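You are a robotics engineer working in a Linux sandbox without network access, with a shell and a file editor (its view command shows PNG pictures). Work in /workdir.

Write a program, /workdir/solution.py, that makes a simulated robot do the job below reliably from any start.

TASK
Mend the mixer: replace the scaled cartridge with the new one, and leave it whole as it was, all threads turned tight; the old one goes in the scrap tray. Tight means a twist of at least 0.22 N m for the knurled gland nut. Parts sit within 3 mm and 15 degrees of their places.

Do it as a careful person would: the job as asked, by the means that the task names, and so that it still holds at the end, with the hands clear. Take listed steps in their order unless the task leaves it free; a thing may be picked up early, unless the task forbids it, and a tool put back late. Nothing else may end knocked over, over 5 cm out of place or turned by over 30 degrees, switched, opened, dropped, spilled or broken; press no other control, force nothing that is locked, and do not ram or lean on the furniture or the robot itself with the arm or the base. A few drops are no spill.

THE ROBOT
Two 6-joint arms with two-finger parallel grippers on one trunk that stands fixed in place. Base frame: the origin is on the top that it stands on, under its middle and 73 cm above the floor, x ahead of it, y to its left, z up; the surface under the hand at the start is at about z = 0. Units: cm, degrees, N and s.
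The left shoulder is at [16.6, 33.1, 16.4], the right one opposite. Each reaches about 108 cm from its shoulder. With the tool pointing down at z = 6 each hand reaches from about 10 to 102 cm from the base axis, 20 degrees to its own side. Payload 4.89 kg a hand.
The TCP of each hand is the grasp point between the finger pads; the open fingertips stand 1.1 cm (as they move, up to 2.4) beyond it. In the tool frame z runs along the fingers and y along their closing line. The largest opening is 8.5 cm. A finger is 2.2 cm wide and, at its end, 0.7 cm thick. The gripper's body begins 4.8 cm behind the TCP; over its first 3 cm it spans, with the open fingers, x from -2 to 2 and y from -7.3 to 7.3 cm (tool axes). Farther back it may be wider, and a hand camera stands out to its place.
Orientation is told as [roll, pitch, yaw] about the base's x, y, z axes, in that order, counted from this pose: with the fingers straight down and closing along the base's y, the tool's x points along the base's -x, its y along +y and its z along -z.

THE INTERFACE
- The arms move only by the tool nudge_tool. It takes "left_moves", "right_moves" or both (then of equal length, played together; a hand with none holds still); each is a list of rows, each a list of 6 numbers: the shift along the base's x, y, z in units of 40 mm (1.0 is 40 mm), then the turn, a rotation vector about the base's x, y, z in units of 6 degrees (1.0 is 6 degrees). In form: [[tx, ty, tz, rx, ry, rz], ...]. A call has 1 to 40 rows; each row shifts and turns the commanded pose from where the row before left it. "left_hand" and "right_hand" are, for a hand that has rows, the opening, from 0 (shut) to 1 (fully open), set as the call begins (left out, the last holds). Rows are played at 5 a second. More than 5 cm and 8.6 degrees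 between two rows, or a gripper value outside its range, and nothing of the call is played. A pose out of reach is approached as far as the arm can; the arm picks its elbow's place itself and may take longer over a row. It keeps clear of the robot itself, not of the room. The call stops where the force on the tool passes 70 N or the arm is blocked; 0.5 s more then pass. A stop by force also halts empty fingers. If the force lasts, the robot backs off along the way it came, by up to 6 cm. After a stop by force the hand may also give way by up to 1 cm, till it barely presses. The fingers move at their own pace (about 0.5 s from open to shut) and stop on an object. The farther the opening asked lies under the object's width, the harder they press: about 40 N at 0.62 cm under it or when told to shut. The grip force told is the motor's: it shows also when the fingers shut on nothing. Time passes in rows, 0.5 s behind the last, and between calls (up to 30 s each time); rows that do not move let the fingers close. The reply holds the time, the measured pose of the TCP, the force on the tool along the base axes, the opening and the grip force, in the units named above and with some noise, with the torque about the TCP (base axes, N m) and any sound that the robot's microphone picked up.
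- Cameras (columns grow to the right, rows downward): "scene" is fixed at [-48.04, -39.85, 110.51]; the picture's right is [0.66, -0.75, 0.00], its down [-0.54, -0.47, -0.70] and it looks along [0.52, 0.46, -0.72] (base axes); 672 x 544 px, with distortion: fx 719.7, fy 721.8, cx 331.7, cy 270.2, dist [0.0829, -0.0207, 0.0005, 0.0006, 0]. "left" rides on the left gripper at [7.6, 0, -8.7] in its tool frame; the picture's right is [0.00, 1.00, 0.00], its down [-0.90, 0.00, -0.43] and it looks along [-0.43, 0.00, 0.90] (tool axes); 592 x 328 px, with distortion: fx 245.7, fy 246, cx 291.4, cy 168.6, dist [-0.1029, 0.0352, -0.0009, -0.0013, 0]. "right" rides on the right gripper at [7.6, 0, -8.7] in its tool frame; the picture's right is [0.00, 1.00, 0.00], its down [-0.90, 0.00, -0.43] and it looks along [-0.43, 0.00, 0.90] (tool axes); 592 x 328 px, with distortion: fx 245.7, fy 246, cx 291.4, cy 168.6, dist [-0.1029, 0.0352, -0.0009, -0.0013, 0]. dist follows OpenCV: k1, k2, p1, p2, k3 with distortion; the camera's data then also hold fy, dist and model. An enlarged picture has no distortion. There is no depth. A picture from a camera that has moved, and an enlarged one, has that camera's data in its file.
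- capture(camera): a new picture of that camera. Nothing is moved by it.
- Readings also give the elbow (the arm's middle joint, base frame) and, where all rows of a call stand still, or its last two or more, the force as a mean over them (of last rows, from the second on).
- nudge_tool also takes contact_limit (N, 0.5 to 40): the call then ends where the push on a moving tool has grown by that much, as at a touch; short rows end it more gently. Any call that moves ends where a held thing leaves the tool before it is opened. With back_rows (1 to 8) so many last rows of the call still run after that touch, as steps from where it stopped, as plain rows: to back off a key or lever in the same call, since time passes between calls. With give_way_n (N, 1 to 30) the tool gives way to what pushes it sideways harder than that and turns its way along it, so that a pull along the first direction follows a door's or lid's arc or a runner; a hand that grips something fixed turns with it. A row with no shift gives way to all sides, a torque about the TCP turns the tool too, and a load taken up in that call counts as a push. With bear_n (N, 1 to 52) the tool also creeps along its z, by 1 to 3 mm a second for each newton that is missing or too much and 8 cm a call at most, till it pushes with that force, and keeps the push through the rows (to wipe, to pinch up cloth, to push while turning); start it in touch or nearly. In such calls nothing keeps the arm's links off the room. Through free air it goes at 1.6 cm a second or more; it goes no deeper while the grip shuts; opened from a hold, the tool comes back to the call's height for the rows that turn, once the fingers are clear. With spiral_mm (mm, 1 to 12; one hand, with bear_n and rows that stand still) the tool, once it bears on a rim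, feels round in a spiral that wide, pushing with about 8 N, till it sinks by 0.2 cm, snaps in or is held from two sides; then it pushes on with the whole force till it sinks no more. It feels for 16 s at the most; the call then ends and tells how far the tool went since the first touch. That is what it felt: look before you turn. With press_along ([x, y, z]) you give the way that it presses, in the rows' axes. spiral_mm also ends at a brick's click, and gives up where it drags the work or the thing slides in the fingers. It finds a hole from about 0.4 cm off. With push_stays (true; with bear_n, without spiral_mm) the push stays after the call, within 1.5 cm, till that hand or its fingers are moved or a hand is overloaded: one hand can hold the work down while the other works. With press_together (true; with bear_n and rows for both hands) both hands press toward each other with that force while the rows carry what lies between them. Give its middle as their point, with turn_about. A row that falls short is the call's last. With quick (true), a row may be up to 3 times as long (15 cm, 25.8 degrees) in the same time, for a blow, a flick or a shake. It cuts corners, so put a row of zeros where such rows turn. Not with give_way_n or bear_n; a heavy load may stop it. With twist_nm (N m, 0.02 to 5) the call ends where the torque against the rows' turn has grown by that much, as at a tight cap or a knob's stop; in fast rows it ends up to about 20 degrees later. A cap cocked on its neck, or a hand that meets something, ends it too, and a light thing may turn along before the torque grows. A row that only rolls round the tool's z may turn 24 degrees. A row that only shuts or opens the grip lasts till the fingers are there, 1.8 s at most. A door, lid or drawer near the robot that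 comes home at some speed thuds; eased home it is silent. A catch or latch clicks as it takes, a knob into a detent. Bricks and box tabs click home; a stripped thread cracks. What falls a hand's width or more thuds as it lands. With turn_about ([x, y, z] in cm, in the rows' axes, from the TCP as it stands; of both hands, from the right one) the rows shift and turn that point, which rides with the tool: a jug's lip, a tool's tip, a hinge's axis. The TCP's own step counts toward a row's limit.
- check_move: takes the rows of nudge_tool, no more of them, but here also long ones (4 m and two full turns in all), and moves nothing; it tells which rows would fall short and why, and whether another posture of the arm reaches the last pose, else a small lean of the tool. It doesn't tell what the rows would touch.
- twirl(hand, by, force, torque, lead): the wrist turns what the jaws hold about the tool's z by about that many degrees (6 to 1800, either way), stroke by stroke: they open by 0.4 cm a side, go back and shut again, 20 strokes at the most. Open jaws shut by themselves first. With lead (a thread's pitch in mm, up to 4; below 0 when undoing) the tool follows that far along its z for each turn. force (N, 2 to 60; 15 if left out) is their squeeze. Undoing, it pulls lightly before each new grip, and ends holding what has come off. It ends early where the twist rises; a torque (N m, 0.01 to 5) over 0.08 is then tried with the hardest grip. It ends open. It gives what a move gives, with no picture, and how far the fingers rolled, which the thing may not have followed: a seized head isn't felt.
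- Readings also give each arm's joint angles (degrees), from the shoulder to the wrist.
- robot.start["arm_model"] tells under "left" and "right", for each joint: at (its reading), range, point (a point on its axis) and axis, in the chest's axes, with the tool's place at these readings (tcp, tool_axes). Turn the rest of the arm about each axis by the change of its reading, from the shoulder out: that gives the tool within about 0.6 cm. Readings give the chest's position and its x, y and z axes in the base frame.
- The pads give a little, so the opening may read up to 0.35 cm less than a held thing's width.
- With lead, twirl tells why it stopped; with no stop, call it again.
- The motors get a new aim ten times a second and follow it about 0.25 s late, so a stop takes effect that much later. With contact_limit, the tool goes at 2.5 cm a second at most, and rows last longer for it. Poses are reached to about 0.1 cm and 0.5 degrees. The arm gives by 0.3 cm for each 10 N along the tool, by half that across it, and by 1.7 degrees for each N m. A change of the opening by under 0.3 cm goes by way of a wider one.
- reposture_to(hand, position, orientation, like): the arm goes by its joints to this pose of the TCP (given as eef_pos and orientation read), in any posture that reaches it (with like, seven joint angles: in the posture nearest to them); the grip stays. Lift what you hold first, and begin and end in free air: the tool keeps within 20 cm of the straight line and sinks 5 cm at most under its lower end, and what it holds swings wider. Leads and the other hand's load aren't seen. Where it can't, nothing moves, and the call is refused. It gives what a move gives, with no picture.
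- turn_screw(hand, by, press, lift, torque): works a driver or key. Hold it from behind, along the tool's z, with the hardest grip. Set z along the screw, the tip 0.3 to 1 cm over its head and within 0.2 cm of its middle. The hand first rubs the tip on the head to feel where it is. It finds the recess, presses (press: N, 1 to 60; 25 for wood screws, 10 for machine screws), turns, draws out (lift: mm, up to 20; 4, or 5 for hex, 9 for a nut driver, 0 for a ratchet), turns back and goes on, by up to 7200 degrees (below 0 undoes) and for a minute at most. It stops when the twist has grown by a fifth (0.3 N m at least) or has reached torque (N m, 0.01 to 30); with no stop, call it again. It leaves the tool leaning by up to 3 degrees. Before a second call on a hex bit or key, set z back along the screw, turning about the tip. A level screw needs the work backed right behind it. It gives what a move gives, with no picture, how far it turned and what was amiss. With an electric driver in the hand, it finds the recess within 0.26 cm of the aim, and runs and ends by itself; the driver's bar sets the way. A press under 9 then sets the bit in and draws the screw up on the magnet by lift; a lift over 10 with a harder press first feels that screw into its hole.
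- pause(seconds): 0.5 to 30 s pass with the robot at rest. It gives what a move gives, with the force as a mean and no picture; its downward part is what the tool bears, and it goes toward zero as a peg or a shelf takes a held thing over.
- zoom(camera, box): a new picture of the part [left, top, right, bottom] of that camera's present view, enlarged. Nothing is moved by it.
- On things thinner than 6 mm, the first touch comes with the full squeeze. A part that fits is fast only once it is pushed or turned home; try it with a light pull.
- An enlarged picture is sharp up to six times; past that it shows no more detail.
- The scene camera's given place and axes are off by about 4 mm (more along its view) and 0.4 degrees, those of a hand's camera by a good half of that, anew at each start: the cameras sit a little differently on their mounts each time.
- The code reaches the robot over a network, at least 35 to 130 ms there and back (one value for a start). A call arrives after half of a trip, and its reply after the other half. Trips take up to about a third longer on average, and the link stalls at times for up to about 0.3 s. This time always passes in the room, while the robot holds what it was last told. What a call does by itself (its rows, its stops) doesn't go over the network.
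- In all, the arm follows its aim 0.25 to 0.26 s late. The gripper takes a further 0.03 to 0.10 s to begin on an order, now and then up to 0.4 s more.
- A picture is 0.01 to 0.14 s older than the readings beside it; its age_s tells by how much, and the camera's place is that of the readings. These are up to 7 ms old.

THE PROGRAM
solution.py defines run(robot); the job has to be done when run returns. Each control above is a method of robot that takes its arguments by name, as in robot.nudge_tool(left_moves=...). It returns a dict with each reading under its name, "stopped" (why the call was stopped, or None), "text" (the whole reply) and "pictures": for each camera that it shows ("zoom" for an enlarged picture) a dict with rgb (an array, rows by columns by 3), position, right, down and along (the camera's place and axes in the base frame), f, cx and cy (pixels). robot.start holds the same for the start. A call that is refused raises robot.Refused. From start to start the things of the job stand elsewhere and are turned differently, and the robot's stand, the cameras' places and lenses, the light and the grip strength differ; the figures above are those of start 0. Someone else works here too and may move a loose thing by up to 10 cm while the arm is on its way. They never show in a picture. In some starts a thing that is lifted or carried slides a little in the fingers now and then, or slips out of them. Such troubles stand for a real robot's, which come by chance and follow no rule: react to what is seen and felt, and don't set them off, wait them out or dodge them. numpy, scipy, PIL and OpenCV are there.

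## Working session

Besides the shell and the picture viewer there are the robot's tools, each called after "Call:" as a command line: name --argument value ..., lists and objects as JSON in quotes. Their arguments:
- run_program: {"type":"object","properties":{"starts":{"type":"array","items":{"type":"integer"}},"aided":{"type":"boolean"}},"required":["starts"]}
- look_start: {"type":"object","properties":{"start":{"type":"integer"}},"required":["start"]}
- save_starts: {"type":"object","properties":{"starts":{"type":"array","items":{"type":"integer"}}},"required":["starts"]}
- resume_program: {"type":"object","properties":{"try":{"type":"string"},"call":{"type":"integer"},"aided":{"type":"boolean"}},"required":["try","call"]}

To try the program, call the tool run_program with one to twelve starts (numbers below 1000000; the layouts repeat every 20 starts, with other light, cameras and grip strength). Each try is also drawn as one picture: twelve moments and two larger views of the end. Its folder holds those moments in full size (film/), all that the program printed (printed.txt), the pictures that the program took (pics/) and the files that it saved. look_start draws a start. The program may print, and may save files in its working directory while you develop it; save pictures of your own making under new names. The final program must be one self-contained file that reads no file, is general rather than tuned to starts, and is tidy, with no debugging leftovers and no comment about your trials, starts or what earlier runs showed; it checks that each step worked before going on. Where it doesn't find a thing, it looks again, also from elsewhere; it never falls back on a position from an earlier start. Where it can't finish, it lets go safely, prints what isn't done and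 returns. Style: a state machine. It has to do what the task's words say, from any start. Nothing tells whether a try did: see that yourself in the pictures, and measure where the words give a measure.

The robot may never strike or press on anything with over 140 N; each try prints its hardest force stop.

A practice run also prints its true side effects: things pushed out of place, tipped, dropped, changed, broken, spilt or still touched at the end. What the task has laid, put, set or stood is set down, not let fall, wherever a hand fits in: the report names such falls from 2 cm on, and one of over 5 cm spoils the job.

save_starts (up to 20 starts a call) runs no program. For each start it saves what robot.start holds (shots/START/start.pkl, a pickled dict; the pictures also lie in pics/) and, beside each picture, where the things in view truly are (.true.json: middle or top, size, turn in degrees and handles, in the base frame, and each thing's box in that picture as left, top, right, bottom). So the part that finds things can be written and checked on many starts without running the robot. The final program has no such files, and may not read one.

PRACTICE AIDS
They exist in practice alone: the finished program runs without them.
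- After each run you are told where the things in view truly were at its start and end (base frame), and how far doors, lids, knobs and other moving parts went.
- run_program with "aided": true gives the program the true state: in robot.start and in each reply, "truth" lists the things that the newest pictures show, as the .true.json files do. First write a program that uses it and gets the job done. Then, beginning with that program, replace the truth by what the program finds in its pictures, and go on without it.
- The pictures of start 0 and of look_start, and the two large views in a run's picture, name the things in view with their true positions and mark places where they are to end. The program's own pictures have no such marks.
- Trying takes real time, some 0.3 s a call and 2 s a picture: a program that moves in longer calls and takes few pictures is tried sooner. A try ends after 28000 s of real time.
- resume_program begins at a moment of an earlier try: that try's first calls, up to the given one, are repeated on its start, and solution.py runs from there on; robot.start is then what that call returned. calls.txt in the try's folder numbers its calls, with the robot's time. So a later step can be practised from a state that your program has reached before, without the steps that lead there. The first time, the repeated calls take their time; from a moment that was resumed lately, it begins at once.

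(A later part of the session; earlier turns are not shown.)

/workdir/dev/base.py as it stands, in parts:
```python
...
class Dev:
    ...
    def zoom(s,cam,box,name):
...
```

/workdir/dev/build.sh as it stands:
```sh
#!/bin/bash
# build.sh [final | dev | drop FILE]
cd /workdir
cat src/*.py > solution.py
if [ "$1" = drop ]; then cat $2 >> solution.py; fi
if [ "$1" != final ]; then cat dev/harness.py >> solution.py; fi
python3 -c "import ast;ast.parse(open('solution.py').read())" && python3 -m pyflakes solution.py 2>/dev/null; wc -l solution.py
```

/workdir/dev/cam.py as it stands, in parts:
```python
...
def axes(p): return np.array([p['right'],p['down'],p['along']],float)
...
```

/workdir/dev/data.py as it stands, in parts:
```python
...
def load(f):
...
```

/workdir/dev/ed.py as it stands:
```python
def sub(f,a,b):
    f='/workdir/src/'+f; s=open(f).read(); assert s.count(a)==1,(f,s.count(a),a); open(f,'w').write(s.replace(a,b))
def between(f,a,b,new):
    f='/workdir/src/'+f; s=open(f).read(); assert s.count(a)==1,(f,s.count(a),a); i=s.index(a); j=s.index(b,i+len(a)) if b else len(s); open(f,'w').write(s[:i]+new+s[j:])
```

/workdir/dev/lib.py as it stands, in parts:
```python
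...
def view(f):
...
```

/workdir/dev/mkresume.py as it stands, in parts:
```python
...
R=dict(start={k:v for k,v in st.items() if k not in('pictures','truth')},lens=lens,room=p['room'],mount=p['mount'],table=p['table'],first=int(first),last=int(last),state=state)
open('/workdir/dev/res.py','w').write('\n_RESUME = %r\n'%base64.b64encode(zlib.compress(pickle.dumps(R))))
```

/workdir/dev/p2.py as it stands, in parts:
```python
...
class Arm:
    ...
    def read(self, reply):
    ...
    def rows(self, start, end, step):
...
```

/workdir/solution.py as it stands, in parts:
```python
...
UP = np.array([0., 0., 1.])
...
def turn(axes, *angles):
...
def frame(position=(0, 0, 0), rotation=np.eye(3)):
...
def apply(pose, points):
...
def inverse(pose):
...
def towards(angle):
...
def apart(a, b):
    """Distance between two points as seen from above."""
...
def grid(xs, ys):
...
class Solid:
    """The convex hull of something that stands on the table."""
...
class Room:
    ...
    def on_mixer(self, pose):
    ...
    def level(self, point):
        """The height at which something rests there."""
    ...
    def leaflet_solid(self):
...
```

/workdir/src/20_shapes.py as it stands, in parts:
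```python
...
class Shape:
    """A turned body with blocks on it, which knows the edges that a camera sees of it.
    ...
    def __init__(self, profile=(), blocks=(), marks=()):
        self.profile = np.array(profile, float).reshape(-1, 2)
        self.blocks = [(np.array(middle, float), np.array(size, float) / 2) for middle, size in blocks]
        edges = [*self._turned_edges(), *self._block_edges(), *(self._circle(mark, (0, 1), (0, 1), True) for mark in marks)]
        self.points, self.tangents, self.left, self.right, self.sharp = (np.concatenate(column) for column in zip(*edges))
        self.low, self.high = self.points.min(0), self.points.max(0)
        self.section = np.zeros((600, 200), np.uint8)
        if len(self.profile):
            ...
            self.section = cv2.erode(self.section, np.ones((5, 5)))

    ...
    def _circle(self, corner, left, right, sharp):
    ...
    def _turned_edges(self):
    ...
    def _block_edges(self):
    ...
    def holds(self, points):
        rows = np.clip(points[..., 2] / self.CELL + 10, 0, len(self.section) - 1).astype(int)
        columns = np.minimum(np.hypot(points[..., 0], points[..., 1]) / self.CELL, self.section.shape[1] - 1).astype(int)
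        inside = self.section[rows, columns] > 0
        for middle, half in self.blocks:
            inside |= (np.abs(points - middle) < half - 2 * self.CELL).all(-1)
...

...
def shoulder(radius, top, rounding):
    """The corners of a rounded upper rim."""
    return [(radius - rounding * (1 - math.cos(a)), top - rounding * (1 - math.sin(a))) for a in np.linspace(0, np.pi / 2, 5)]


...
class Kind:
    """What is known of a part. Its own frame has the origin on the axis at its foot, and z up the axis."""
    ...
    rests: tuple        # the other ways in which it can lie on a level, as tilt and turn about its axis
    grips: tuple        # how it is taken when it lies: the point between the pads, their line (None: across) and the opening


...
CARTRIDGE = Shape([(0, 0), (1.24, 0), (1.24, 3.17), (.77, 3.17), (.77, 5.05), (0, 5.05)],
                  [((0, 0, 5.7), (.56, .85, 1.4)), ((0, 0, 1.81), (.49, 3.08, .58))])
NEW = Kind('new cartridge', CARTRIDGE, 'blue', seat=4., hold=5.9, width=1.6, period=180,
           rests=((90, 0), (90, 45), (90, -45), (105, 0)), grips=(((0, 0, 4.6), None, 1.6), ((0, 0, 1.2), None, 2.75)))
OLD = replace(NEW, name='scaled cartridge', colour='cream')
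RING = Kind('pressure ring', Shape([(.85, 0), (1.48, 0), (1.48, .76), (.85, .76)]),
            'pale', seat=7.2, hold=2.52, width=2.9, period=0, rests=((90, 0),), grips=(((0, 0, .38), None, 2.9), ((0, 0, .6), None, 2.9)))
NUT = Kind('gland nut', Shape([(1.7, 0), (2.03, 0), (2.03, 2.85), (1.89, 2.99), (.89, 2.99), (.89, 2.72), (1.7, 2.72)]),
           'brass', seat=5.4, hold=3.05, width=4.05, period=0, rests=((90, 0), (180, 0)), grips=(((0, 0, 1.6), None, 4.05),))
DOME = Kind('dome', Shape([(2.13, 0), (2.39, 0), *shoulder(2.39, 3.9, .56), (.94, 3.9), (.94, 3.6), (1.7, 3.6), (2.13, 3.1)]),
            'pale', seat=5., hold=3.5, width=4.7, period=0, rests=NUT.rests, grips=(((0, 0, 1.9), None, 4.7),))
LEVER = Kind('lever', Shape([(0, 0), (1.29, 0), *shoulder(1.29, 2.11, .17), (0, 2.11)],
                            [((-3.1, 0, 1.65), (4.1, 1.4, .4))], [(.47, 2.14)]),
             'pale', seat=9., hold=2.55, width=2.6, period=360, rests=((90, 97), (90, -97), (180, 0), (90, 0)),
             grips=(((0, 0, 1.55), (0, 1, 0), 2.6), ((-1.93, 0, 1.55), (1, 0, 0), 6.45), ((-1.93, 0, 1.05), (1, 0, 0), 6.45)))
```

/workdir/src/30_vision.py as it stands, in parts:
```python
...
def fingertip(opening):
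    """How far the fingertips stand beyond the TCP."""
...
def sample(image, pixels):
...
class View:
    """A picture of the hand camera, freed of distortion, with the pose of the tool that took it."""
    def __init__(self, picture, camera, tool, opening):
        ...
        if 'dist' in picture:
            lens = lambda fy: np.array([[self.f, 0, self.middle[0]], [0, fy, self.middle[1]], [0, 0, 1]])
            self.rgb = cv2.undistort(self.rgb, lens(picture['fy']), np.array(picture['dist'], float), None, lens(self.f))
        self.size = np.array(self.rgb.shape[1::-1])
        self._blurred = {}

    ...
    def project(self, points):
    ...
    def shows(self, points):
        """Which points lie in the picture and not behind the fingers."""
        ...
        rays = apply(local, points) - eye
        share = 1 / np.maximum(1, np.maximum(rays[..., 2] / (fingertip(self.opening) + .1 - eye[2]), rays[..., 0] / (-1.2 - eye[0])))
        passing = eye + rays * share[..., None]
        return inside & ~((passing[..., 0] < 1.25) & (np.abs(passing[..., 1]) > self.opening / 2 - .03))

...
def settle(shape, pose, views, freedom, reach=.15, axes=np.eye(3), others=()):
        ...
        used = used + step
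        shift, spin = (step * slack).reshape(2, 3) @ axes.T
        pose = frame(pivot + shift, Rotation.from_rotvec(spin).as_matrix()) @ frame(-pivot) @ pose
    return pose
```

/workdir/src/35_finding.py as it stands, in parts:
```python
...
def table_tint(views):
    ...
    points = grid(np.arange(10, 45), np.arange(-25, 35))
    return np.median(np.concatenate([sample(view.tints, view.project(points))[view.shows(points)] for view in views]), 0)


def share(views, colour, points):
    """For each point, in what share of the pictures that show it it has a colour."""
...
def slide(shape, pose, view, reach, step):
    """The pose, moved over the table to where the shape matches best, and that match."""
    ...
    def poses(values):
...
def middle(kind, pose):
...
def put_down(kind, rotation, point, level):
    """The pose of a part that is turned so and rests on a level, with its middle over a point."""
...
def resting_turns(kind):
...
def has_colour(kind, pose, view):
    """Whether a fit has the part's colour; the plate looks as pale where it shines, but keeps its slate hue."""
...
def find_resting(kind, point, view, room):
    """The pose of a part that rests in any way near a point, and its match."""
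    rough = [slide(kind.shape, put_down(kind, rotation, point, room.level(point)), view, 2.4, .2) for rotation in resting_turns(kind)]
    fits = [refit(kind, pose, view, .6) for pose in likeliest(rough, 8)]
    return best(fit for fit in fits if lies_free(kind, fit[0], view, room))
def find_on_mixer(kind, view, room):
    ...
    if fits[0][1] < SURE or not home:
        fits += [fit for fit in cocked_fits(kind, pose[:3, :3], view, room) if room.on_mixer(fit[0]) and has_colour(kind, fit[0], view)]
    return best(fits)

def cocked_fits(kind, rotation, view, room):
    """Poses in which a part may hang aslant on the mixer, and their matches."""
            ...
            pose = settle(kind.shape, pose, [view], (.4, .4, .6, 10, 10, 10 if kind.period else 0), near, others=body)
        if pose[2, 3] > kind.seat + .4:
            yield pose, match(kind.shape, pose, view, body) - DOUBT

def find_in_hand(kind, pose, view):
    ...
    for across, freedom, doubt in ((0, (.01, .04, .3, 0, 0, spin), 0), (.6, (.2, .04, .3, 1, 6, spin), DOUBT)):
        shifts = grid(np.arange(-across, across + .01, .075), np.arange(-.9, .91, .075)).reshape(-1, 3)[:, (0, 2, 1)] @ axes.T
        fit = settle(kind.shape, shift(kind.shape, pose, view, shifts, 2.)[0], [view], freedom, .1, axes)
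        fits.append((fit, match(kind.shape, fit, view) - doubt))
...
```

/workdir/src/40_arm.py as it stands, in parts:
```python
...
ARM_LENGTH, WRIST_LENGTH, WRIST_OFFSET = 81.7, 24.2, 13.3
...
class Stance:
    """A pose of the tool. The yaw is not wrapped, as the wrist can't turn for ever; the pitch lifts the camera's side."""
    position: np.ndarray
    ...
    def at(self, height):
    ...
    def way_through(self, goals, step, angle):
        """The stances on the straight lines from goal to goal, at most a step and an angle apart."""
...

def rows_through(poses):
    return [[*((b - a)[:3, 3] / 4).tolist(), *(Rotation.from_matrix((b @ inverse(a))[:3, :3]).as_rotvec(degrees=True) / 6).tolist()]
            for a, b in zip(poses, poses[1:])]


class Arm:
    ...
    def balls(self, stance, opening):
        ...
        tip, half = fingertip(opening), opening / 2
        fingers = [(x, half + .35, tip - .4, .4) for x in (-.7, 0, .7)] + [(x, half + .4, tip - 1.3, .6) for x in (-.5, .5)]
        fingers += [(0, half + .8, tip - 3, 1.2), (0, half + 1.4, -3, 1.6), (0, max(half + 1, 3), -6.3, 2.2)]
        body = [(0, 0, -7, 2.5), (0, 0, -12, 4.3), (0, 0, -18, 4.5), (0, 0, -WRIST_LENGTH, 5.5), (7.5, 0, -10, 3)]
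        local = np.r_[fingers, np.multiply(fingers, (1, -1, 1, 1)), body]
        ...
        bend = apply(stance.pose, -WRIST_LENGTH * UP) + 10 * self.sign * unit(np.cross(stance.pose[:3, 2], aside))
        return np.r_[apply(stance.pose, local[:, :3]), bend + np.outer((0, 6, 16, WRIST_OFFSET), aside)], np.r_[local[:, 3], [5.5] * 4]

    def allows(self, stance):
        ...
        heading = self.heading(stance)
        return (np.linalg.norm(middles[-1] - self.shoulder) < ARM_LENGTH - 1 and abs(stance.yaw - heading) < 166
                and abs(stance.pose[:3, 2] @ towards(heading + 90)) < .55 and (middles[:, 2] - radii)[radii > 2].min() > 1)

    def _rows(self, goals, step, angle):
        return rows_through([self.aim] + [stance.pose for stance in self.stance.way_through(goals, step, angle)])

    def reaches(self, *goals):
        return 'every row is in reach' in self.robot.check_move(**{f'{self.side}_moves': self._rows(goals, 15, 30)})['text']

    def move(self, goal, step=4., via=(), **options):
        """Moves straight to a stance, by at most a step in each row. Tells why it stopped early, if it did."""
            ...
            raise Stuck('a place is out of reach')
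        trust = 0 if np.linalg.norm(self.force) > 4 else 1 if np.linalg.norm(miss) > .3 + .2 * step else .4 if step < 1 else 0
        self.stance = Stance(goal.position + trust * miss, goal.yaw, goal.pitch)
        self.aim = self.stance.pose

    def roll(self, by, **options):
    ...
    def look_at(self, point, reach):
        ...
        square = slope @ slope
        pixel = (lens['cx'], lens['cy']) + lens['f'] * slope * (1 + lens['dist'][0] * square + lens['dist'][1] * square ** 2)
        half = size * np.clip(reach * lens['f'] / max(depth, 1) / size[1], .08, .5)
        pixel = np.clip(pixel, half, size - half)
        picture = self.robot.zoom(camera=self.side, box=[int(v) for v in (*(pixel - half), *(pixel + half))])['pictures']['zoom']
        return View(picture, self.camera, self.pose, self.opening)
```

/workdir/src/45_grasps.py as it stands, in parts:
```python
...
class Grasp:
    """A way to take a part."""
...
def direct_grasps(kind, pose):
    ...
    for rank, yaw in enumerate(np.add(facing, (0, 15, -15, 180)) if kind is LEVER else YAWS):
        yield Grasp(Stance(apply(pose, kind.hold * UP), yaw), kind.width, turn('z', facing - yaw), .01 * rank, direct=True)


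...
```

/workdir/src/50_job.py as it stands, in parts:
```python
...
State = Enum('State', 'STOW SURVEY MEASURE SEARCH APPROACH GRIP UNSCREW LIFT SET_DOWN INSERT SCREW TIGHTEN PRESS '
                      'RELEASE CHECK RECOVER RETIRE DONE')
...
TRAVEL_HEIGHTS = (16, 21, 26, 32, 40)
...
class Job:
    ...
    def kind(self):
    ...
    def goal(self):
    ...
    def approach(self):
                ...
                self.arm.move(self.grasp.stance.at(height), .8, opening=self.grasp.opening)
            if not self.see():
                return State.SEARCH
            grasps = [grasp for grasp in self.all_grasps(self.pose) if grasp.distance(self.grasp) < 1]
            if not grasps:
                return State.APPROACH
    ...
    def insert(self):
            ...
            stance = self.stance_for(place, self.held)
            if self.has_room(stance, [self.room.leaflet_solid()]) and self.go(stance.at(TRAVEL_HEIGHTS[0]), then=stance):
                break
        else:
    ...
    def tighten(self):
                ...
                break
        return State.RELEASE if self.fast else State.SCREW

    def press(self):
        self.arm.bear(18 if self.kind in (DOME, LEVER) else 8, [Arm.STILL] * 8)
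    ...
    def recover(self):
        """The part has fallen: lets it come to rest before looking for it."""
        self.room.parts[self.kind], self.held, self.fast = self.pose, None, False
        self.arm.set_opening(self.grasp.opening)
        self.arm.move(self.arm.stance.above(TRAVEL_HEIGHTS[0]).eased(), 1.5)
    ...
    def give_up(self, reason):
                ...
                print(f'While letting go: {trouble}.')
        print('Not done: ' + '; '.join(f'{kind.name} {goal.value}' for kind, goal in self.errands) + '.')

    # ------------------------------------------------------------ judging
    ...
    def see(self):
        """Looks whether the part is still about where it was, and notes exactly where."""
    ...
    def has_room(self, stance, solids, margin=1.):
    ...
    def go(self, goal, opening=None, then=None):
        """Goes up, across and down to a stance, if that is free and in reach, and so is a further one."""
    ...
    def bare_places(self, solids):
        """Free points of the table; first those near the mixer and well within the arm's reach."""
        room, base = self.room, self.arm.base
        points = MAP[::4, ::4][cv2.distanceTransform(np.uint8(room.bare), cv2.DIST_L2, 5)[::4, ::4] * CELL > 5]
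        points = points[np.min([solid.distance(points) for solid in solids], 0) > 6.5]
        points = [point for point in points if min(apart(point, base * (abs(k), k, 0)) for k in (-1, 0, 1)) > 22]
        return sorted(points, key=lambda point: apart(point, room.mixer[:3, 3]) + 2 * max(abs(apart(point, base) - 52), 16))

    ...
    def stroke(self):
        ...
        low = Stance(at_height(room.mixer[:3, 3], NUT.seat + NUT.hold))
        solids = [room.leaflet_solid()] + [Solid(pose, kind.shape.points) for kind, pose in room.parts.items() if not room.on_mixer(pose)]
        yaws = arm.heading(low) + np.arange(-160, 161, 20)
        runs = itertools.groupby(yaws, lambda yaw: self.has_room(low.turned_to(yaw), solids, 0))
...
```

```bash
cd /workdir; rm -rf /tmp/src_bak6; cp -r src /tmp/src_bak6; cat > /tmp/e.py <<'EOF'
import sys; sys.path.insert(0,'/workdir/dev')
from ed import *
f='20_shapes.py'
sub(f,'''        edges = [*self._turned_edges(), *self._block_edges(), *(self._circle(mark, (0, 1), (0, 1), True) for mark in marks)]
        self.points, self.tangents, self.left, self.right, self.sharp = (np.concatenate(column) for column in zip(*edges))
''','''        edges = [*self._turned_edges(), *self._block_edges()]
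        edges += [self._circle(mark, (0, 1), (0, 1), True) for mark in marks]
        self.points, self.tangents, self.left, self.right, self.sharp = map(np.concatenate, zip(*edges))
''')
sub(f,'''        rows = np.clip(points[..., 2] / self.CELL + 10, 0, len(self.section) - 1).astype(int)
        columns = np.minimum(np.hypot(points[..., 0], points[..., 1]) / self.CELL, self.section.shape[1] - 1).astype(int)
        inside = self.section[rows, columns] > 0
''','''        rows = np.clip(points[..., 2] / self.CELL + 10, 0, len(self.section) - 1)
        columns = np.minimum(np.hypot(points[..., 0], points[..., 1]) / self.CELL, self.section.shape[1] - 1)
        inside = self.section[rows.astype(int), columns.astype(int)] > 0
''')
sub(f,'''    return [(radius - rounding * (1 - math.cos(a)), top - rounding * (1 - math.sin(a))) for a in np.linspace(0, np.pi / 2, 5)]
''','''    angles = np.linspace(0, np.pi / 2, 5)
    return [(radius - rounding * (1 - math.cos(a)), top - rounding * (1 - math.sin(a))) for a in angles]
''')
sub(f,'''    grips: tuple        # how it is taken when it lies: the point between the pads, their line (None: across) and the opening
''','''    grips: tuple        # how it is taken when it lies: point between the pads, their line (None: across), opening
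''')
between(f,"NEW = Kind(","# @@END" ,"") if False else None
s=open('/workdir/src/'+f).read()
i=s.index("NEW = Kind(")
s=s[:i]+'''NEW = Kind('new cartridge', CARTRIDGE,
           'blue', seat=4., hold=5.9, width=1.6, period=180, rests=((90, 0), (90, 45), (90, -45), (105, 0)),
           grips=(((0, 0, 4.6), None, 1.6), ((0, 0, 1.2), None, 2.75)))
OLD = replace(NEW, name='scaled cartridge', colour='cream')
RING = Kind('pressure ring', Shape([(.85, 0), (1.48, 0), (1.48, .76), (.85, .76)]),
            'pale', seat=7.2, hold=2.52, width=2.9, period=0, rests=((90, 0),),
            grips=(((0, 0, .38), None, 2.9), ((0, 0, .6), None, 2.9)))
NUT = Kind('gland nut', Shape([(1.7, 0), (2.03, 0), (2.03, 2.85), (1.89, 2.99), (.89, 2.99), (.89, 2.72), (1.7, 2.72)]),
           'brass', seat=5.4, hold=3.05, width=4.05, period=0, rests=((90, 0), (180, 0)),
           grips=(((0, 0, 1.6), None, 4.05),))
DOME = Kind('dome', Shape([(2.13, 0), (2.39, 0), *shoulder(2.39, 3.9, .56),
                           (.94, 3.9), (.94, 3.6), (1.7, 3.6), (2.13, 3.1)]),
            'pale', seat=5., hold=3.5, width=4.7, period=0, rests=NUT.rests,
            grips=(((0, 0, 1.9), None, 4.7),))
LEVER = Kind('lever', Shape([(0, 0), (1.29, 0), *shoulder(1.29, 2.11, .17), (0, 2.11)],
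                            [((-3.1, 0, 1.65), (4.1, 1.4, .4))], [(.47, 2.14)]),
             'pale', seat=9., hold=2.55, width=2.6, period=360, rests=((90, 97), (90, -97), (180, 0), (90, 0)),
             grips=(((0, 0, 1.55), (0, 1, 0), 2.6),
                    ((-1.93, 0, 1.55), (1, 0, 0), 6.45), ((-1.93, 0, 1.05), (1, 0, 0), 6.45)))


'''
open('/workdir/src/'+f,'w').write(s)
f='30_vision.py'
sub(f,'''            lens = lambda fy: np.array([[self.f, 0, self.middle[0]], [0, fy, self.middle[1]], [0, 0, 1]])
            self.rgb = cv2.undistort(self.rgb, lens(picture['fy']), np.array(picture['dist'], float), None, lens(self.f))
''','''            real, ideal = (np.array([[self.f, 0, self.middle[0]], [0, fy, self.middle[1]], [0, 0, 1]])
                           for fy in (picture['fy'], self.f))
            self.rgb = cv2.undistort(self.rgb, real, np.array(picture['dist'], float), None, ideal)
''')
sub(f,'''        share = 1 / np.maximum(1, np.maximum(rays[..., 2] / (fingertip(self.opening) + .1 - eye[2]), rays[..., 0] / (-1.2 - eye[0])))
        passing = eye + rays * share[..., None]
''','''        past = np.maximum(rays[..., 2] / (fingertip(self.opening) + .1 - eye[2]), rays[..., 0] / (-1.2 - eye[0]))
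        passing = eye + rays / np.maximum(past, 1)[..., None]
''')
sub(f,'''        shift, spin = (step * slack).reshape(2, 3) @ axes.T
        pose = frame(pivot + shift,''','''        move, spin = (step * slack).reshape(2, 3) @ axes.T
        pose = frame(pivot + move,''')
f='35_finding.py'
sub(f,'''    return np.median(np.concatenate([sample(view.tints, view.project(points))[view.shows(points)] for view in views]), 0)
''','''    tints = [sample(view.tints, view.project(points))[view.shows(points)] for view in views]
    return np.median(np.concatenate(tints), 0)
''')
sub(f,'''    rough = [slide(kind.shape, put_down(kind, rotation, point, room.level(point)), view, 2.4, .2) for rotation in resting_turns(kind)]
''','''    guesses = [put_down(kind, rotation, point, room.level(point)) for rotation in resting_turns(kind)]
    rough = [slide(kind.shape, pose, view, 2.4, .2) for pose in guesses]
''')
sub(f,'''        fits += [fit for fit in cocked_fits(kind, pose[:3, :3], view, room) if room.on_mixer(fit[0]) and has_colour(kind, fit[0], view)]
''','''        fits += cocked_fits(kind, pose[:3, :3], view, room)
''')
sub(f,'''        if pose[2, 3] > kind.seat + .4:
''','''        if pose[2, 3] > kind.seat + .4 and room.on_mixer(pose) and has_colour(kind, pose, view):
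''')
sub(f,'''        shifts = grid(np.arange(-across, across + .01, .075), np.arange(-.9, .91, .075)).reshape(-1, 3)[:, (0, 2, 1)] @ axes.T
''','''        slips = grid(np.arange(-across, across + .01, .075), np.arange(-.9, .91, .075)).reshape(-1, 3)
        shifts = slips[:, (0, 2, 1)] @ axes.T
''')
f='40_arm.py'
sub(f,'''    """A pose of the tool. The yaw is not wrapped, as the wrist can't turn for ever; the pitch lifts the camera's side."""''',
'''    """A pose of the tool. The yaw is not wrapped, as the wrist's turn has ends; the pitch lifts the camera's side."""''')
sub(f,'''def rows_through(poses):
    return [[*((b - a)[:3, 3] / 4).tolist(), *(Rotation.from_matrix((b @ inverse(a))[:3, :3]).as_rotvec(degrees=True) / 6).tolist()]
            for a, b in zip(poses, poses[1:])]
''','''def row_between(start, end):
    """The row that leads from one pose to another."""
    spin = Rotation.from_matrix((end @ inverse(start))[:3, :3]).as_rotvec(degrees=True)
    return np.r_[(end - start)[:3, 3] / 4, spin / 6].tolist()
''')
sub(f,'''        return rows_through([self.aim] + [stance.pose for stance in self.stance.way_through(goals, step, angle)])
''','''        poses = [self.aim] + [stance.pose for stance in self.stance.way_through(goals, step, angle)]
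        return list(map(row_between, poses, poses[1:]))
''')
sub(f,'''        fingers = [(x, half + .35, tip - .4, .4) for x in (-.7, 0, .7)] + [(x, half + .4, tip - 1.3, .6) for x in (-.5, .5)]
''','''        fingers = [(x, half + .35, tip - .4, .4) for x in (-.7, 0, .7)]
        fingers += [(x, half + .4, tip - 1.3, .6) for x in (-.5, .5)]
''')
sub(f,'''        return np.r_[apply(stance.pose, local[:, :3]), bend + np.outer((0, 6, 16, WRIST_OFFSET), aside)], np.r_[local[:, 3], [5.5] * 4]
''','''        wrist = bend + np.outer((0, 6, 16, WRIST_OFFSET), aside)
        return np.r_[apply(stance.pose, local[:, :3]), wrist], np.r_[local[:, 3], [5.5] * len(wrist)]
''')
sub(f,'''        return (np.linalg.norm(middles[-1] - self.shoulder) < ARM_LENGTH - 1 and abs(stance.yaw - heading) < 166
                and abs(stance.pose[:3, 2] @ towards(heading + 90)) < .55 and (middles[:, 2] - radii)[radii > 2].min() > 1)
''','''        return (np.linalg.norm(middles[-1] - self.shoulder) < ARM_LENGTH - 1
                and abs(stance.yaw - heading) < 166
                and abs(stance.pose[:3, 2] @ towards(heading + 90)) < .55
                and (middles[:, 2] - radii)[radii > 2].min() > 1)
''')
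sub(f,'''        return 'every row is in reach' in self.robot.check_move(**{f'{self.side}_moves': self._rows(goals, 15, 30)})['text']
''','''        reply = self.robot.check_move(**{f'{self.side}_moves': self._rows(goals, 15, 30)})
        return 'every row is in reach' in reply['text']
''')
sub(f,'''        trust = 0 if np.linalg.norm(self.force) > 4 else 1 if np.linalg.norm(miss) > .3 + .2 * step else .4 if step < 1 else 0
        self.stance = Stance(goal.position + trust * miss, goal.yaw, goal.pitch)
        self.aim = self.stance.pose
''','''        # The next move makes up for a clear miss in free air, and for part of a small one after a fine move.
        trust = 1 if np.linalg.norm(miss) > .3 + .2 * step else .4 if step < 1 else 0
        free = np.linalg.norm(self.force) <= 4
        self.stance = Stance(goal.position + free * trust * miss, goal.yaw, goal.pitch)
        self.aim = self.stance.pose
''')
sub(f,'''        pixel = (lens['cx'], lens['cy']) + lens['f'] * slope * (1 + lens['dist'][0] * square + lens['dist'][1] * square ** 2)
''','''        bulge = 1 + lens['dist'][0] * square + lens['dist'][1] * square ** 2
        pixel = (lens['cx'], lens['cy']) + lens['f'] * slope * bulge
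''')
sub(f,'''        picture = self.robot.zoom(camera=self.side, box=[int(v) for v in (*(pixel - half), *(pixel + half))])['pictures']['zoom']
        return View(picture, self.camera, self.pose, self.opening)
''','''        reply = self.robot.zoom(camera=self.side, box=[int(v) for v in (*(pixel - half), *(pixel + half))])
        return View(reply['pictures']['zoom'], self.camera, self.pose, self.opening)
''')
f='45_grasps.py'
sub(f,'''        yield Grasp(Stance(apply(pose, kind.hold * UP), yaw), kind.width, turn('z', facing - yaw), .01 * rank, direct=True)
''','''        stance = Stance(apply(pose, kind.hold * UP), yaw)
        yield Grasp(stance, kind.width, turn('z', facing - yaw), .01 * rank, direct=True)
''')
f='50_job.py'
sub(f,'''            if self.has_room(stance, [self.room.leaflet_solid()]) and self.go(stance.at(TRAVEL_HEIGHTS[0]), then=stance):
''','''            fit = self.has_room(stance, [self.room.leaflet_solid()])
            if fit and self.go(stance.at(TRAVEL_HEIGHTS[0]), then=stance):
''')
sub(f,'''        room, base = self.room, self.arm.base
''','''        room, base, mixer = self.room, self.arm.base, self.room.mixer[:3, 3]
''')
sub(f,'''apart(point, room.mixer[:3, 3]) + 2 * max(abs(apart(point, base) - 52), 16))''','''apart(point, mixer) + 2 * max(abs(apart(point, base) - 52), 16))''')
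sub(f,'''        solids = [room.leaflet_solid()] + [Solid(pose, kind.shape.points) for kind, pose in room.parts.items() if not room.on_mixer(pose)]
''','''        solids = [Solid(pose, kind.shape.points) for kind, pose in room.parts.items() if not room.on_mixer(pose)]
        solids.append(room.leaflet_solid())
''')
EOF
python3 /tmp/e.py; dev/build.sh final; awk 'length>120{print FILENAME":"FNR": "length": "$0}' src/*.py; grep -n "rows_through" -r dev/*.py; diff -r /tmp/src_bak6 src | grep -c '^>'; tail -c 200 /tmp/src_bak6/20_shapes.py | cat -A | tail -4; grep -n -B3 "^# -----" solution.py | cut -c1-80 | head -50
```

```text
1449 solution.py
70
width=2.6, period=360, rests=((90, 97), (90, -97), (180, 0), (90, 0)),$
             grips=(((0, 0, 1.55), (0, 1, 0), 2.6), ((-1.93, 0, 1.55), (1, 0, 0), 6.45), ((-1.93, 0, 1.05), (1, 0, 0), 6.45)))$
$
$
18-UP = np.array([0., 0., 1.])
19-
20-
21:# ---------------------------------------------------------------- geometry
--
81-    return np.array([radius * towards(angle) + z * UP for angle in range(0, 3
82-
83-
84:# ---------------------------------------------------------------- shapes
--
205-                    ((-1.93, 0, 1.55), (1, 0, 0), 6.45), ((-1.93, 0, 1.05), 
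206-
207-
208:# ---------------------------------------------------------------- pictures
--
378-    return pose
379-
380-
381:# ---------------------------------------------------------------- the room
--
458-        return [*self.tall_things(but), *rim, Solid(self.mixer, block(PLATE)
459-
460-
461:# ---------------------------------------------------------------- finding
--
665-    return best(fits)
666-
667-
668:# ---------------------------------------------------------------- the arms
--
878-        return View(reply['pictures']['zoom'], self.camera, self.pose, self.
879-
880-
881:# ---------------------------------------------------------------- grasps
--
963-                yield Grasp(Stance(position, yaw, pitch), width, resting, co
964-
965-
966:# ---------------------------------------------------------------- the job
```

```bash
cd /workdir; cat > /tmp/e.py <<'EOF'
import sys; sys.path.insert(0,'/workdir/dev')
from ed import *
f='50_job.py'
sub(f,'''            if not self.see():
                return State.SEARCH
            grasps''','''            if not self.see():
                print(f'The {self.kind.name} is not seen where it was.')
                return State.SEARCH
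            grasps''')
sub(f,'''                break
        return State.RELEASE if self.fast else State.SCREW
''','''                break
        print(f'The gland nut took a twist of {max(twists):.2f} N m.')
        return State.RELEASE if self.fast else State.SCREW
''')
sub(f,'''        """The part has fallen: lets it come to rest before looking for it."""
''','''        """The part has fallen: lets it come to rest before looking for it."""
        print(f'The {self.kind.name} slipped from the fingers.')
''')
sub(f,'''        print('Not done: ' + '; '.join(f'{kind.name} {goal.value}' for kind, goal in self.errands) + '.')
''','''        undone = '; '.join(f'{kind.name} {goal.value}' for kind, goal in self.errands)
        print(f'Not done: {undone or "hands clear"}.')
''')
EOF
python3 /tmp/e.py; dev/build.sh final; cd dev; time python3 mc.py 0 30 2>&1 | tail -3; cat > /tmp/t.py <<'EOF'
import sys,glob; sys.path.insert(0,'/workdir/dev')
from data import *
def env(d):
    G={'__name__':'__main__'}
    for f in sorted(glob.glob(d+'/[1-5]*.py')): exec(compile(open(f).read(),f,'exec'),G)
    return G
out=[]
for G in (env('/tmp/src_bak6'),env('/workdir/src')):
    o=[]
    for f in sorted(glob.glob('/workdir/runs/036_start242/*.pkl'))[::5]:
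        p=load(f); st=p['state']
        tool=G['frame'](st['right_eef_pos'],G['turn']('xyz',*st['right_orientation'])@np.diag([-1.,1,-1]))
        v=G['View'](p,G['Camera'](p['mount'],p['table']),tool,st['right_width'])
        o.append(float(v.rgb.mean()))
        if 'room' not in p: continue
        K=dict(new=G['NEW'],scaled=G['OLD'],ring=G['RING'],nut=G['NUT'],dome=G['DOME'],lever=G['LEVER'])
        r=p['room']; room=G['Room'](np.float32(r['bare']),r['mixer'],r['tray'],r['leaflet']); room.parts={k:r['parts'][k.name] for k in K.values() if k.name in r['parts']}
        kind=K[p['tag'].split('_')[-1].split('-')[0]]
        if p['held'] is not None: o.append(G['find_in_hand'](kind,tool@p['held'],v)[1])
        elif kind in room.parts:
            o.append(G['refit'](kind,room.parts[kind],v,1.)[1]); o.append(G['find_on_mixer'](kind,v,room)[1])
    out.append(np.array(o))
print(len(out[0]),np.abs(out[0]-out[1]).max())
EOF
python3 /tmp/t.py
```

```text
1453 solution.py
fail 0 of 30 Counter({'indirect': 1})
64 0.0
real	1m5.846s
user	2m5.202s
sys	0m0.366s
```

Call:
run_program --starts '[300,301,302,303,304,305,306,307,308,309,310,311]'

```text
start 300: the program ran to its end; ended at 617 s after 434 calls; force stops 0; side effects: none; picture: runs/039_start300/film.png
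truly, at the start (base frame, cm): new cartridge middle [9.2, 16.3, 3.2], turned 48.0 degrees; mixer lever middle [22.0, 20.0, 10.0], turned -90.0 degrees; chrome dome middle [24.0, 20.0, 6.9], turned -90.0 degrees; scrap tray top [25.0, -1.6, 0.4], turned 17.0 degrees; scrap tray middle [25.0, -1.6, 1.3], turned 17.0 degrees; mixer leaflet middle [51.1, 28.3, 13.3], turned -95.0 degrees
truly, at the end (base frame, cm): mixer lever middle [22.0, 20.0, 10.0], turned -90.0 degrees; chrome dome middle [24.0, 20.0, 6.9], turned -105.0 degrees; scaled cartridge middle [25.0, -1.5, 3.6], turned -88.0 degrees; scrap tray top [25.0, -1.6, 0.4], turned 17.0 degrees; mixer leaflet middle [51.1, 28.3, 13.3], turned -95.0 degrees; scrap tray middle [25.0, -1.6, 1.3], turned 17.0 degrees
The gland nut is not seen where it was.
The gland nut took a twist of 0.33 N m.
Done: the mixer is whole with its new cartridge, and the scaled one is in the tray.

start 301: the program ran to its end; ended at 478 s after 353 calls; force stops 0; side effects: none; picture: runs/039_start301/film.png
truly, at the start (base frame, cm): new cartridge middle [30.3, 0.4, 3.2], turned -23.0 degrees; mixer lever middle [22.0, 10.0, 10.0], turned -90.0 degrees; chrome dome middle [24.0, 10.0, 6.9], turned -90.0 degrees; scrap tray top [20.3, -5.6, 0.4], turned -105.0 degrees; mixer leaflet middle [49.1, 6.5, 13.3], turned -100.0 degrees; scrap tray middle [20.3, -5.6, 1.3], turned -105.0 degrees
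truly, at the end (base frame, cm): mixer lever middle [22.0, 10.0, 10.0], turned -90.0 degrees; chrome dome middle [24.0, 10.0, 6.9], turned -89.0 degrees; scaled cartridge middle [20.5, -5.5, 3.6], turned -88.0 degrees; scrap tray top [20.3, -5.6, 0.4], turned -105.0 degrees; mixer leaflet middle [49.1, 6.5, 13.3], turned -100.0 degrees; scrap tray middle [20.3, -5.6, 1.3], turned -105.0 degrees
The gland nut took a twist of 0.37 N m.
Done: the mixer is whole with its new cartridge, and the scaled one is in the tray.

start 302: the program ran to its end; ended at 590 s after 434 calls; force stops 0; side effects: none; picture: runs/039_start302/film.png
truly, at the start (base frame, cm): new cartridge middle [30.2, 32.4, 3.2], turned 69.0 degrees; mixer lever middle [32.0, 20.0, 10.0], turned -90.0 degrees; chrome dome middle [34.0, 20.0, 6.9], turned -90.0 degrees; scrap tray top [18.8, 4.2, 0.4], turned 100.0 degrees; mixer leaflet middle [54.5, 21.1, 13.3], turned -76.0 degrees; scrap tray middle [18.8, 4.2, 1.3], turned 100.0 degrees
truly, at the end (base frame, cm): new cartridge middle [34.0, 20.0, 7.2], turned -92.0 degrees; mixer lever middle [32.0, 20.0, 10.0], turned -90.0 degrees; chrome dome middle [34.0, 20.0, 6.9], turned -90.0 degrees; scaled cartridge middle [19.0, 4.6, 3.6], turned -88.0 degrees; scrap tray top [18.8, 4.2, 0.4], turned 100.0 degrees; mixer leaflet middle [54.5, 21.1, 13.3], turned -76.0 degrees; scrap tray middle [18.8, 4.2, 1.3], turned 100.0 degrees
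The gland nut took a twist of 0.32 N m.
The dome slipped from the fingers.
Done: the mixer is whole with its new cartridge, and the scaled one is in the tray.

start 303: the program ran to its end; ended at 539 s after 402 calls; force stops 0; side effects: none; picture: runs/039_start303/film.png
truly, at the start (base frame, cm): new cartridge middle [32.2, -2.4, 3.2], turned 123.0 degrees; mixer lever middle [32.0, 15.0, 10.0], turned -90.0 degrees; chrome dome middle [34.0, 15.0, 6.9], turned -90.0 degrees; scrap tray top [24.5, -13.9, 0.4], turned -55.0 degrees; mixer leaflet middle [55.2, 19.3, 13.3], turned -74.0 degrees; scrap tray middle [24.5, -13.9, 1.3], turned -55.0 degrees
truly, at the end (base frame, cm): mixer lever middle [32.0, 15.0, 10.0], turned -90.0 degrees; chrome dome middle [34.0, 15.0, 6.9], turned -90.0 degrees; scaled cartridge middle [24.4, -13.5, 3.6], turned -89.0 degrees; scrap tray top [24.5, -13.9, 0.4], turned -55.0 degrees; mixer leaflet middle [55.2, 19.3, 13.3], turned -74.0 degrees; scrap tray middle [24.5, -13.9, 1.3], turned -55.0 degrees
The gland nut took a twist of 0.32 N m.
Done: the mixer is whole with its new cartridge, and the scaled one is in the tray.

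start 304: the program ran to its end; ended at 532 s after 396 calls; force stops 0; side effects: none; picture: runs/039_start304/film.png
truly, at the start (base frame, cm): new cartridge middle [12.4, -7.9, 3.2], turned -108.0 degrees; mixer lever middle [27.0, 10.0, 10.0], turned -90.0 degrees; chrome dome middle [29.0, 10.0, 6.9], turned -90.0 degrees; scrap tray top [28.6, -5.0, 0.4], turned 8.0 degrees; mixer leaflet middle [56.4, 0.1, 13.3], turned -88.0 degrees; scrap tray middle [28.6, -5.0, 1.3], turned 8.0 degrees
truly, at the end (base frame, cm): mixer lever middle [27.0, 10.0, 10.0], turned -90.0 degrees; chrome dome middle [29.0, 10.0, 6.9], turned -90.0 degrees; scaled cartridge middle [28.4, -4.9, 3.6], turned -87.0 degrees; scrap tray top [28.6, -5.0, 0.4], turned 8.0 degrees; scrap tray middle [28.6, -5.0, 1.3], turned 8.0 degrees; mixer leaflet middle [56.4, 0.1, 13.3], turned -88.0 degrees
The gland nut took a twist of 0.48 N m.
Done: the mixer is whole with its new cartridge, and the scaled one is in the tray.

start 305: the program ran to its end; ended at 590 s after 468 calls; force stops 0; side effects: none; picture: runs/039_start305/film.png
truly, at the start (base frame, cm): new cartridge middle [22.0, -6.4, 3.2], turned -164.0 degrees; mixer lever middle [32.0, 5.0, 10.0], turned -90.0 degrees; chrome dome middle [34.0, 5.0, 6.9], turned -90.0 degrees; scrap tray top [35.9, -16.3, 0.4], turned 29.0 degrees; mixer leaflet middle [60.2, 4.6, 13.3], turned -86.0 degrees; scrap tray middle [35.9, -16.3, 1.3], turned 29.0 degrees
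truly, at the end (base frame, cm): mixer lever middle [32.0, 5.0, 10.0], turned -90.0 degrees; chrome dome middle [34.0, 5.0, 6.9], turned -89.0 degrees; scaled cartridge middle [36.0, -16.1, 3.6], turned -90.0 degrees; scrap tray top [35.9, -16.3, 0.4], turned 29.0 degrees; mixer leaflet middle [60.2, 4.6, 13.3], turned -86.0 degrees; scrap tray middle [35.9, -16.3, 1.3], turned 29.0 degrees
The gland nut took a twist of 0.24 N m.
The gland nut took a twist of 0.27 N m.
Done: the mixer is whole with its new cartridge, and the scaled one is in the tray.

start 306: the program ran to its end; ended at 541 s after 402 calls; force stops 0; side effects: none; picture: runs/039_start306/film.png
truly, at the start (base frame, cm): new cartridge middle [14.9, 3.9, 3.2], turned -138.0 degrees; mixer lever middle [22.0, 20.0, 10.0], turned -90.0 degrees; chrome dome middle [24.0, 20.0, 6.9], turned -90.0 degrees; scrap tray top [27.2, -2.4, 0.4], turned 5.0 degrees; mixer leaflet middle [45.9, 20.9, 13.3], turned -88.0 degrees; scrap tray middle [27.2, -2.4, 1.3], turned 5.0 degrees
truly, at the end (base frame, cm): mixer lever middle [22.0, 20.0, 10.0], turned -90.0 degrees; chrome dome middle [24.0, 20.0, 6.9], turned -89.0 degrees; scaled cartridge middle [27.5, -2.4, 3.6], turned -89.0 degrees; scrap tray top [27.2, -2.4, 0.4], turned 5.0 degrees; mixer leaflet middle [45.9, 20.9, 13.3], turned -88.0 degrees; scrap tray middle [27.2, -2.4, 1.3], turned 5.0 degrees
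The gland nut took a twist of 0.34 N m.
Done: the mixer is whole with its new cartridge, and the scaled one is in the tray.

start 307: the program ran to its end; ended at 566 s after 426 calls; force stops 0; side effects: none; picture: runs/039_start307/film.png
truly, at the start (base frame, cm): new cartridge middle [28.5, 32.4, 3.2], turned -173.0 degrees; mixer lever middle [32.0, 20.0, 10.0], turned -90.0 degrees; chrome dome middle [34.0, 20.0, 6.9], turned -90.0 degrees; mixer leaflet middle [57.2, 14.3, 13.3], turned -85.0 degrees; scrap tray middle [31.5, -2.2, 1.3], turned -70.0 degrees
truly, at the end (base frame, cm): new cartridge middle [34.0, 20.0, 7.2], turned 90.0 degrees; mixer lever middle [32.0, 20.1, 10.0], turned -90.0 degrees; chrome dome middle [34.0, 20.0, 6.9], turned -89.0 degrees; scaled cartridge middle [31.5, -2.0, 3.6], turned -90.0 degrees; scrap tray top [31.5, -2.2, 0.4], turned -70.0 degrees; mixer leaflet middle [57.2, 14.3, 13.3], turned -85.0 degrees; scrap tray middle [31.5, -2.2, 1.3], turned -70.0 degrees
The gland nut took a twist of 0.34 N m.
The lever slipped from the fingers.
Done: the mixer is whole with its new cartridge, and the scaled one is in the tray.

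start 308: the program ran to its end; ended at 540 s after 425 calls; force stops 0; side effects: none; picture: runs/039_start308/film.png
truly, at the start (base frame, cm): new cartridge middle [29.1, 8.8, 3.2], turned 67.0 degrees; mixer lever middle [27.0, 20.0, 10.0], turned -90.0 degrees; chrome dome middle [29.0, 20.0, 6.9], turned -90.0 degrees; scrap tray top [29.1, -13.8, 0.4], turned -68.0 degrees; mixer leaflet middle [49.6, 15.9, 13.3], turned -90.0 degrees; scrap tray middle [29.1, -13.8, 1.3], turned -68.0 degrees
truly, at the end (base frame, cm): new cartridge middle [29.0, 20.0, 7.2], turned 88.0 degrees; mixer lever middle [27.0, 20.0, 10.0], turned -89.0 degrees; chrome dome middle [29.0, 20.0, 6.9], turned -118.0 degrees; scaled cartridge middle [29.0, -13.5, 3.6], turned -90.0 degrees; scrap tray top [29.1, -13.8, 0.4], turned -68.0 degrees; mixer leaflet middle [49.6, 15.9, 13.3], turned -90.0 degrees; scrap tray middle [29.1, -13.8, 1.3], turned -68.0 degrees
The gland nut took a twist of 0.40 N m.
The dome is not seen where it was.
Done: the mixer is whole with its new cartridge, and the scaled one is in the tray.

start 309: the program ran to its end; ended at 688 s after 534 calls; force stops 0; side effects: none; picture: runs/039_start309/film.png
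truly, at the start (base frame, cm): new cartridge middle [24.0, -29.6, 3.2], turned -174.0 degrees; mixer lever middle [27.0, 5.0, 10.0], turned -90.0 degrees; chrome dome middle [29.0, 5.0, 6.9], turned -90.0 degrees; scrap tray top [34.5, -26.9, 0.4], turned -87.0 degrees; mixer leaflet middle [53.3, 9.3, 13.3], turned -100.0 degrees; scrap tray middle [34.5, -26.9, 1.3], turned -87.0 degrees
truly, at the end (base frame, cm): mixer lever middle [27.1, 5.0, 10.0], turned -90.0 degrees; chrome dome middle [29.0, 5.0, 6.9], turned -89.0 degrees; scaled cartridge middle [34.5, -26.6, 3.6], turned -86.0 degrees; scrap tray top [34.5, -26.9, 0.4], turned -87.0 degrees; mixer leaflet middle [53.3, 9.3, 13.3], turned -100.0 degrees; scrap tray middle [34.5, -26.9, 1.3], turned -87.0 degrees
The gland nut took a twist of 0.25 N m.
The gland nut took a twist of 0.31 N m.
Done: the mixer is whole with its new cartridge, and the scaled one is in the tray.

start 310: the program ran to its end; ended at 572 s after 427 calls; force stops 0; side effects: none; picture: runs/039_start310/film.png
truly, at the start (base frame, cm): new cartridge middle [9.9, 2.1, 3.2], turned 169.0 degrees; mixer lever middle [22.0, 15.0, 10.0], turned -90.0 degrees; chrome dome middle [24.0, 15.0, 6.9], turned -90.0 degrees; scrap tray top [18.9, -10.8, 0.4], turned -122.0 degrees; mixer leaflet middle [40.5, 18.8, 13.3], turned -86.0 degrees; scrap tray middle [18.9, -10.8, 1.3], turned -122.0 degrees
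truly, at the end (base frame, cm): mixer lever middle [22.1, 15.0, 10.0], turned -90.0 degrees; chrome dome middle [24.0, 15.0, 6.9], turned -90.0 degrees; scaled cartridge middle [19.1, -11.0, 3.6], turned -89.0 degrees; scrap tray top [18.9, -10.8, 0.4], turned -122.0 degrees; mixer leaflet middle [40.5, 18.8, 13.3], turned -86.0 degrees; scrap tray middle [18.9, -10.8, 1.3], turned -122.0 degrees
The gland nut took a twist of 0.37 N m.
Done: the mixer is whole with its new cartridge, and the scaled one is in the tray.

start 311: the program ran to its end; ended at 634 s after 480 calls; force stops 0; side effects: none; picture: runs/039_start311/film.png
truly, at the start (base frame, cm): new cartridge middle [20.2, 1.1, 3.2], turned 40.0 degrees; mixer lever middle [32.0, 5.0, 10.0], turned -90.0 degrees; chrome dome middle [34.0, 5.0, 6.9], turned -90.0 degrees; scrap tray top [33.5, -22.1, 0.4], turned -170.0 degrees; mixer leaflet middle [54.7, 9.6, 13.3], turned -94.0 degrees; scrap tray middle [33.5, -22.1, 1.3], turned -170.0 degrees
truly, at the end (base frame, cm): mixer lever middle [32.0, 5.0, 10.0], turned -90.0 degrees; chrome dome middle [34.0, 5.0, 6.9], turned -89.0 degrees; scaled cartridge middle [33.5, -22.0, 3.6], turned -89.0 degrees; scrap tray top [33.5, -22.1, 0.4], turned -170.0 degrees; mixer leaflet middle [54.7, 9.6, 13.3], turned -94.0 degrees; scrap tray middle [33.5, -22.1, 1.3], turned -170.0 degrees
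The new cartridge slipped from the fingers.
The gland nut took a twist of 0.28 N m.
Done: the mixer is whole with its new cartridge, and the scaled one is in the tray.
```

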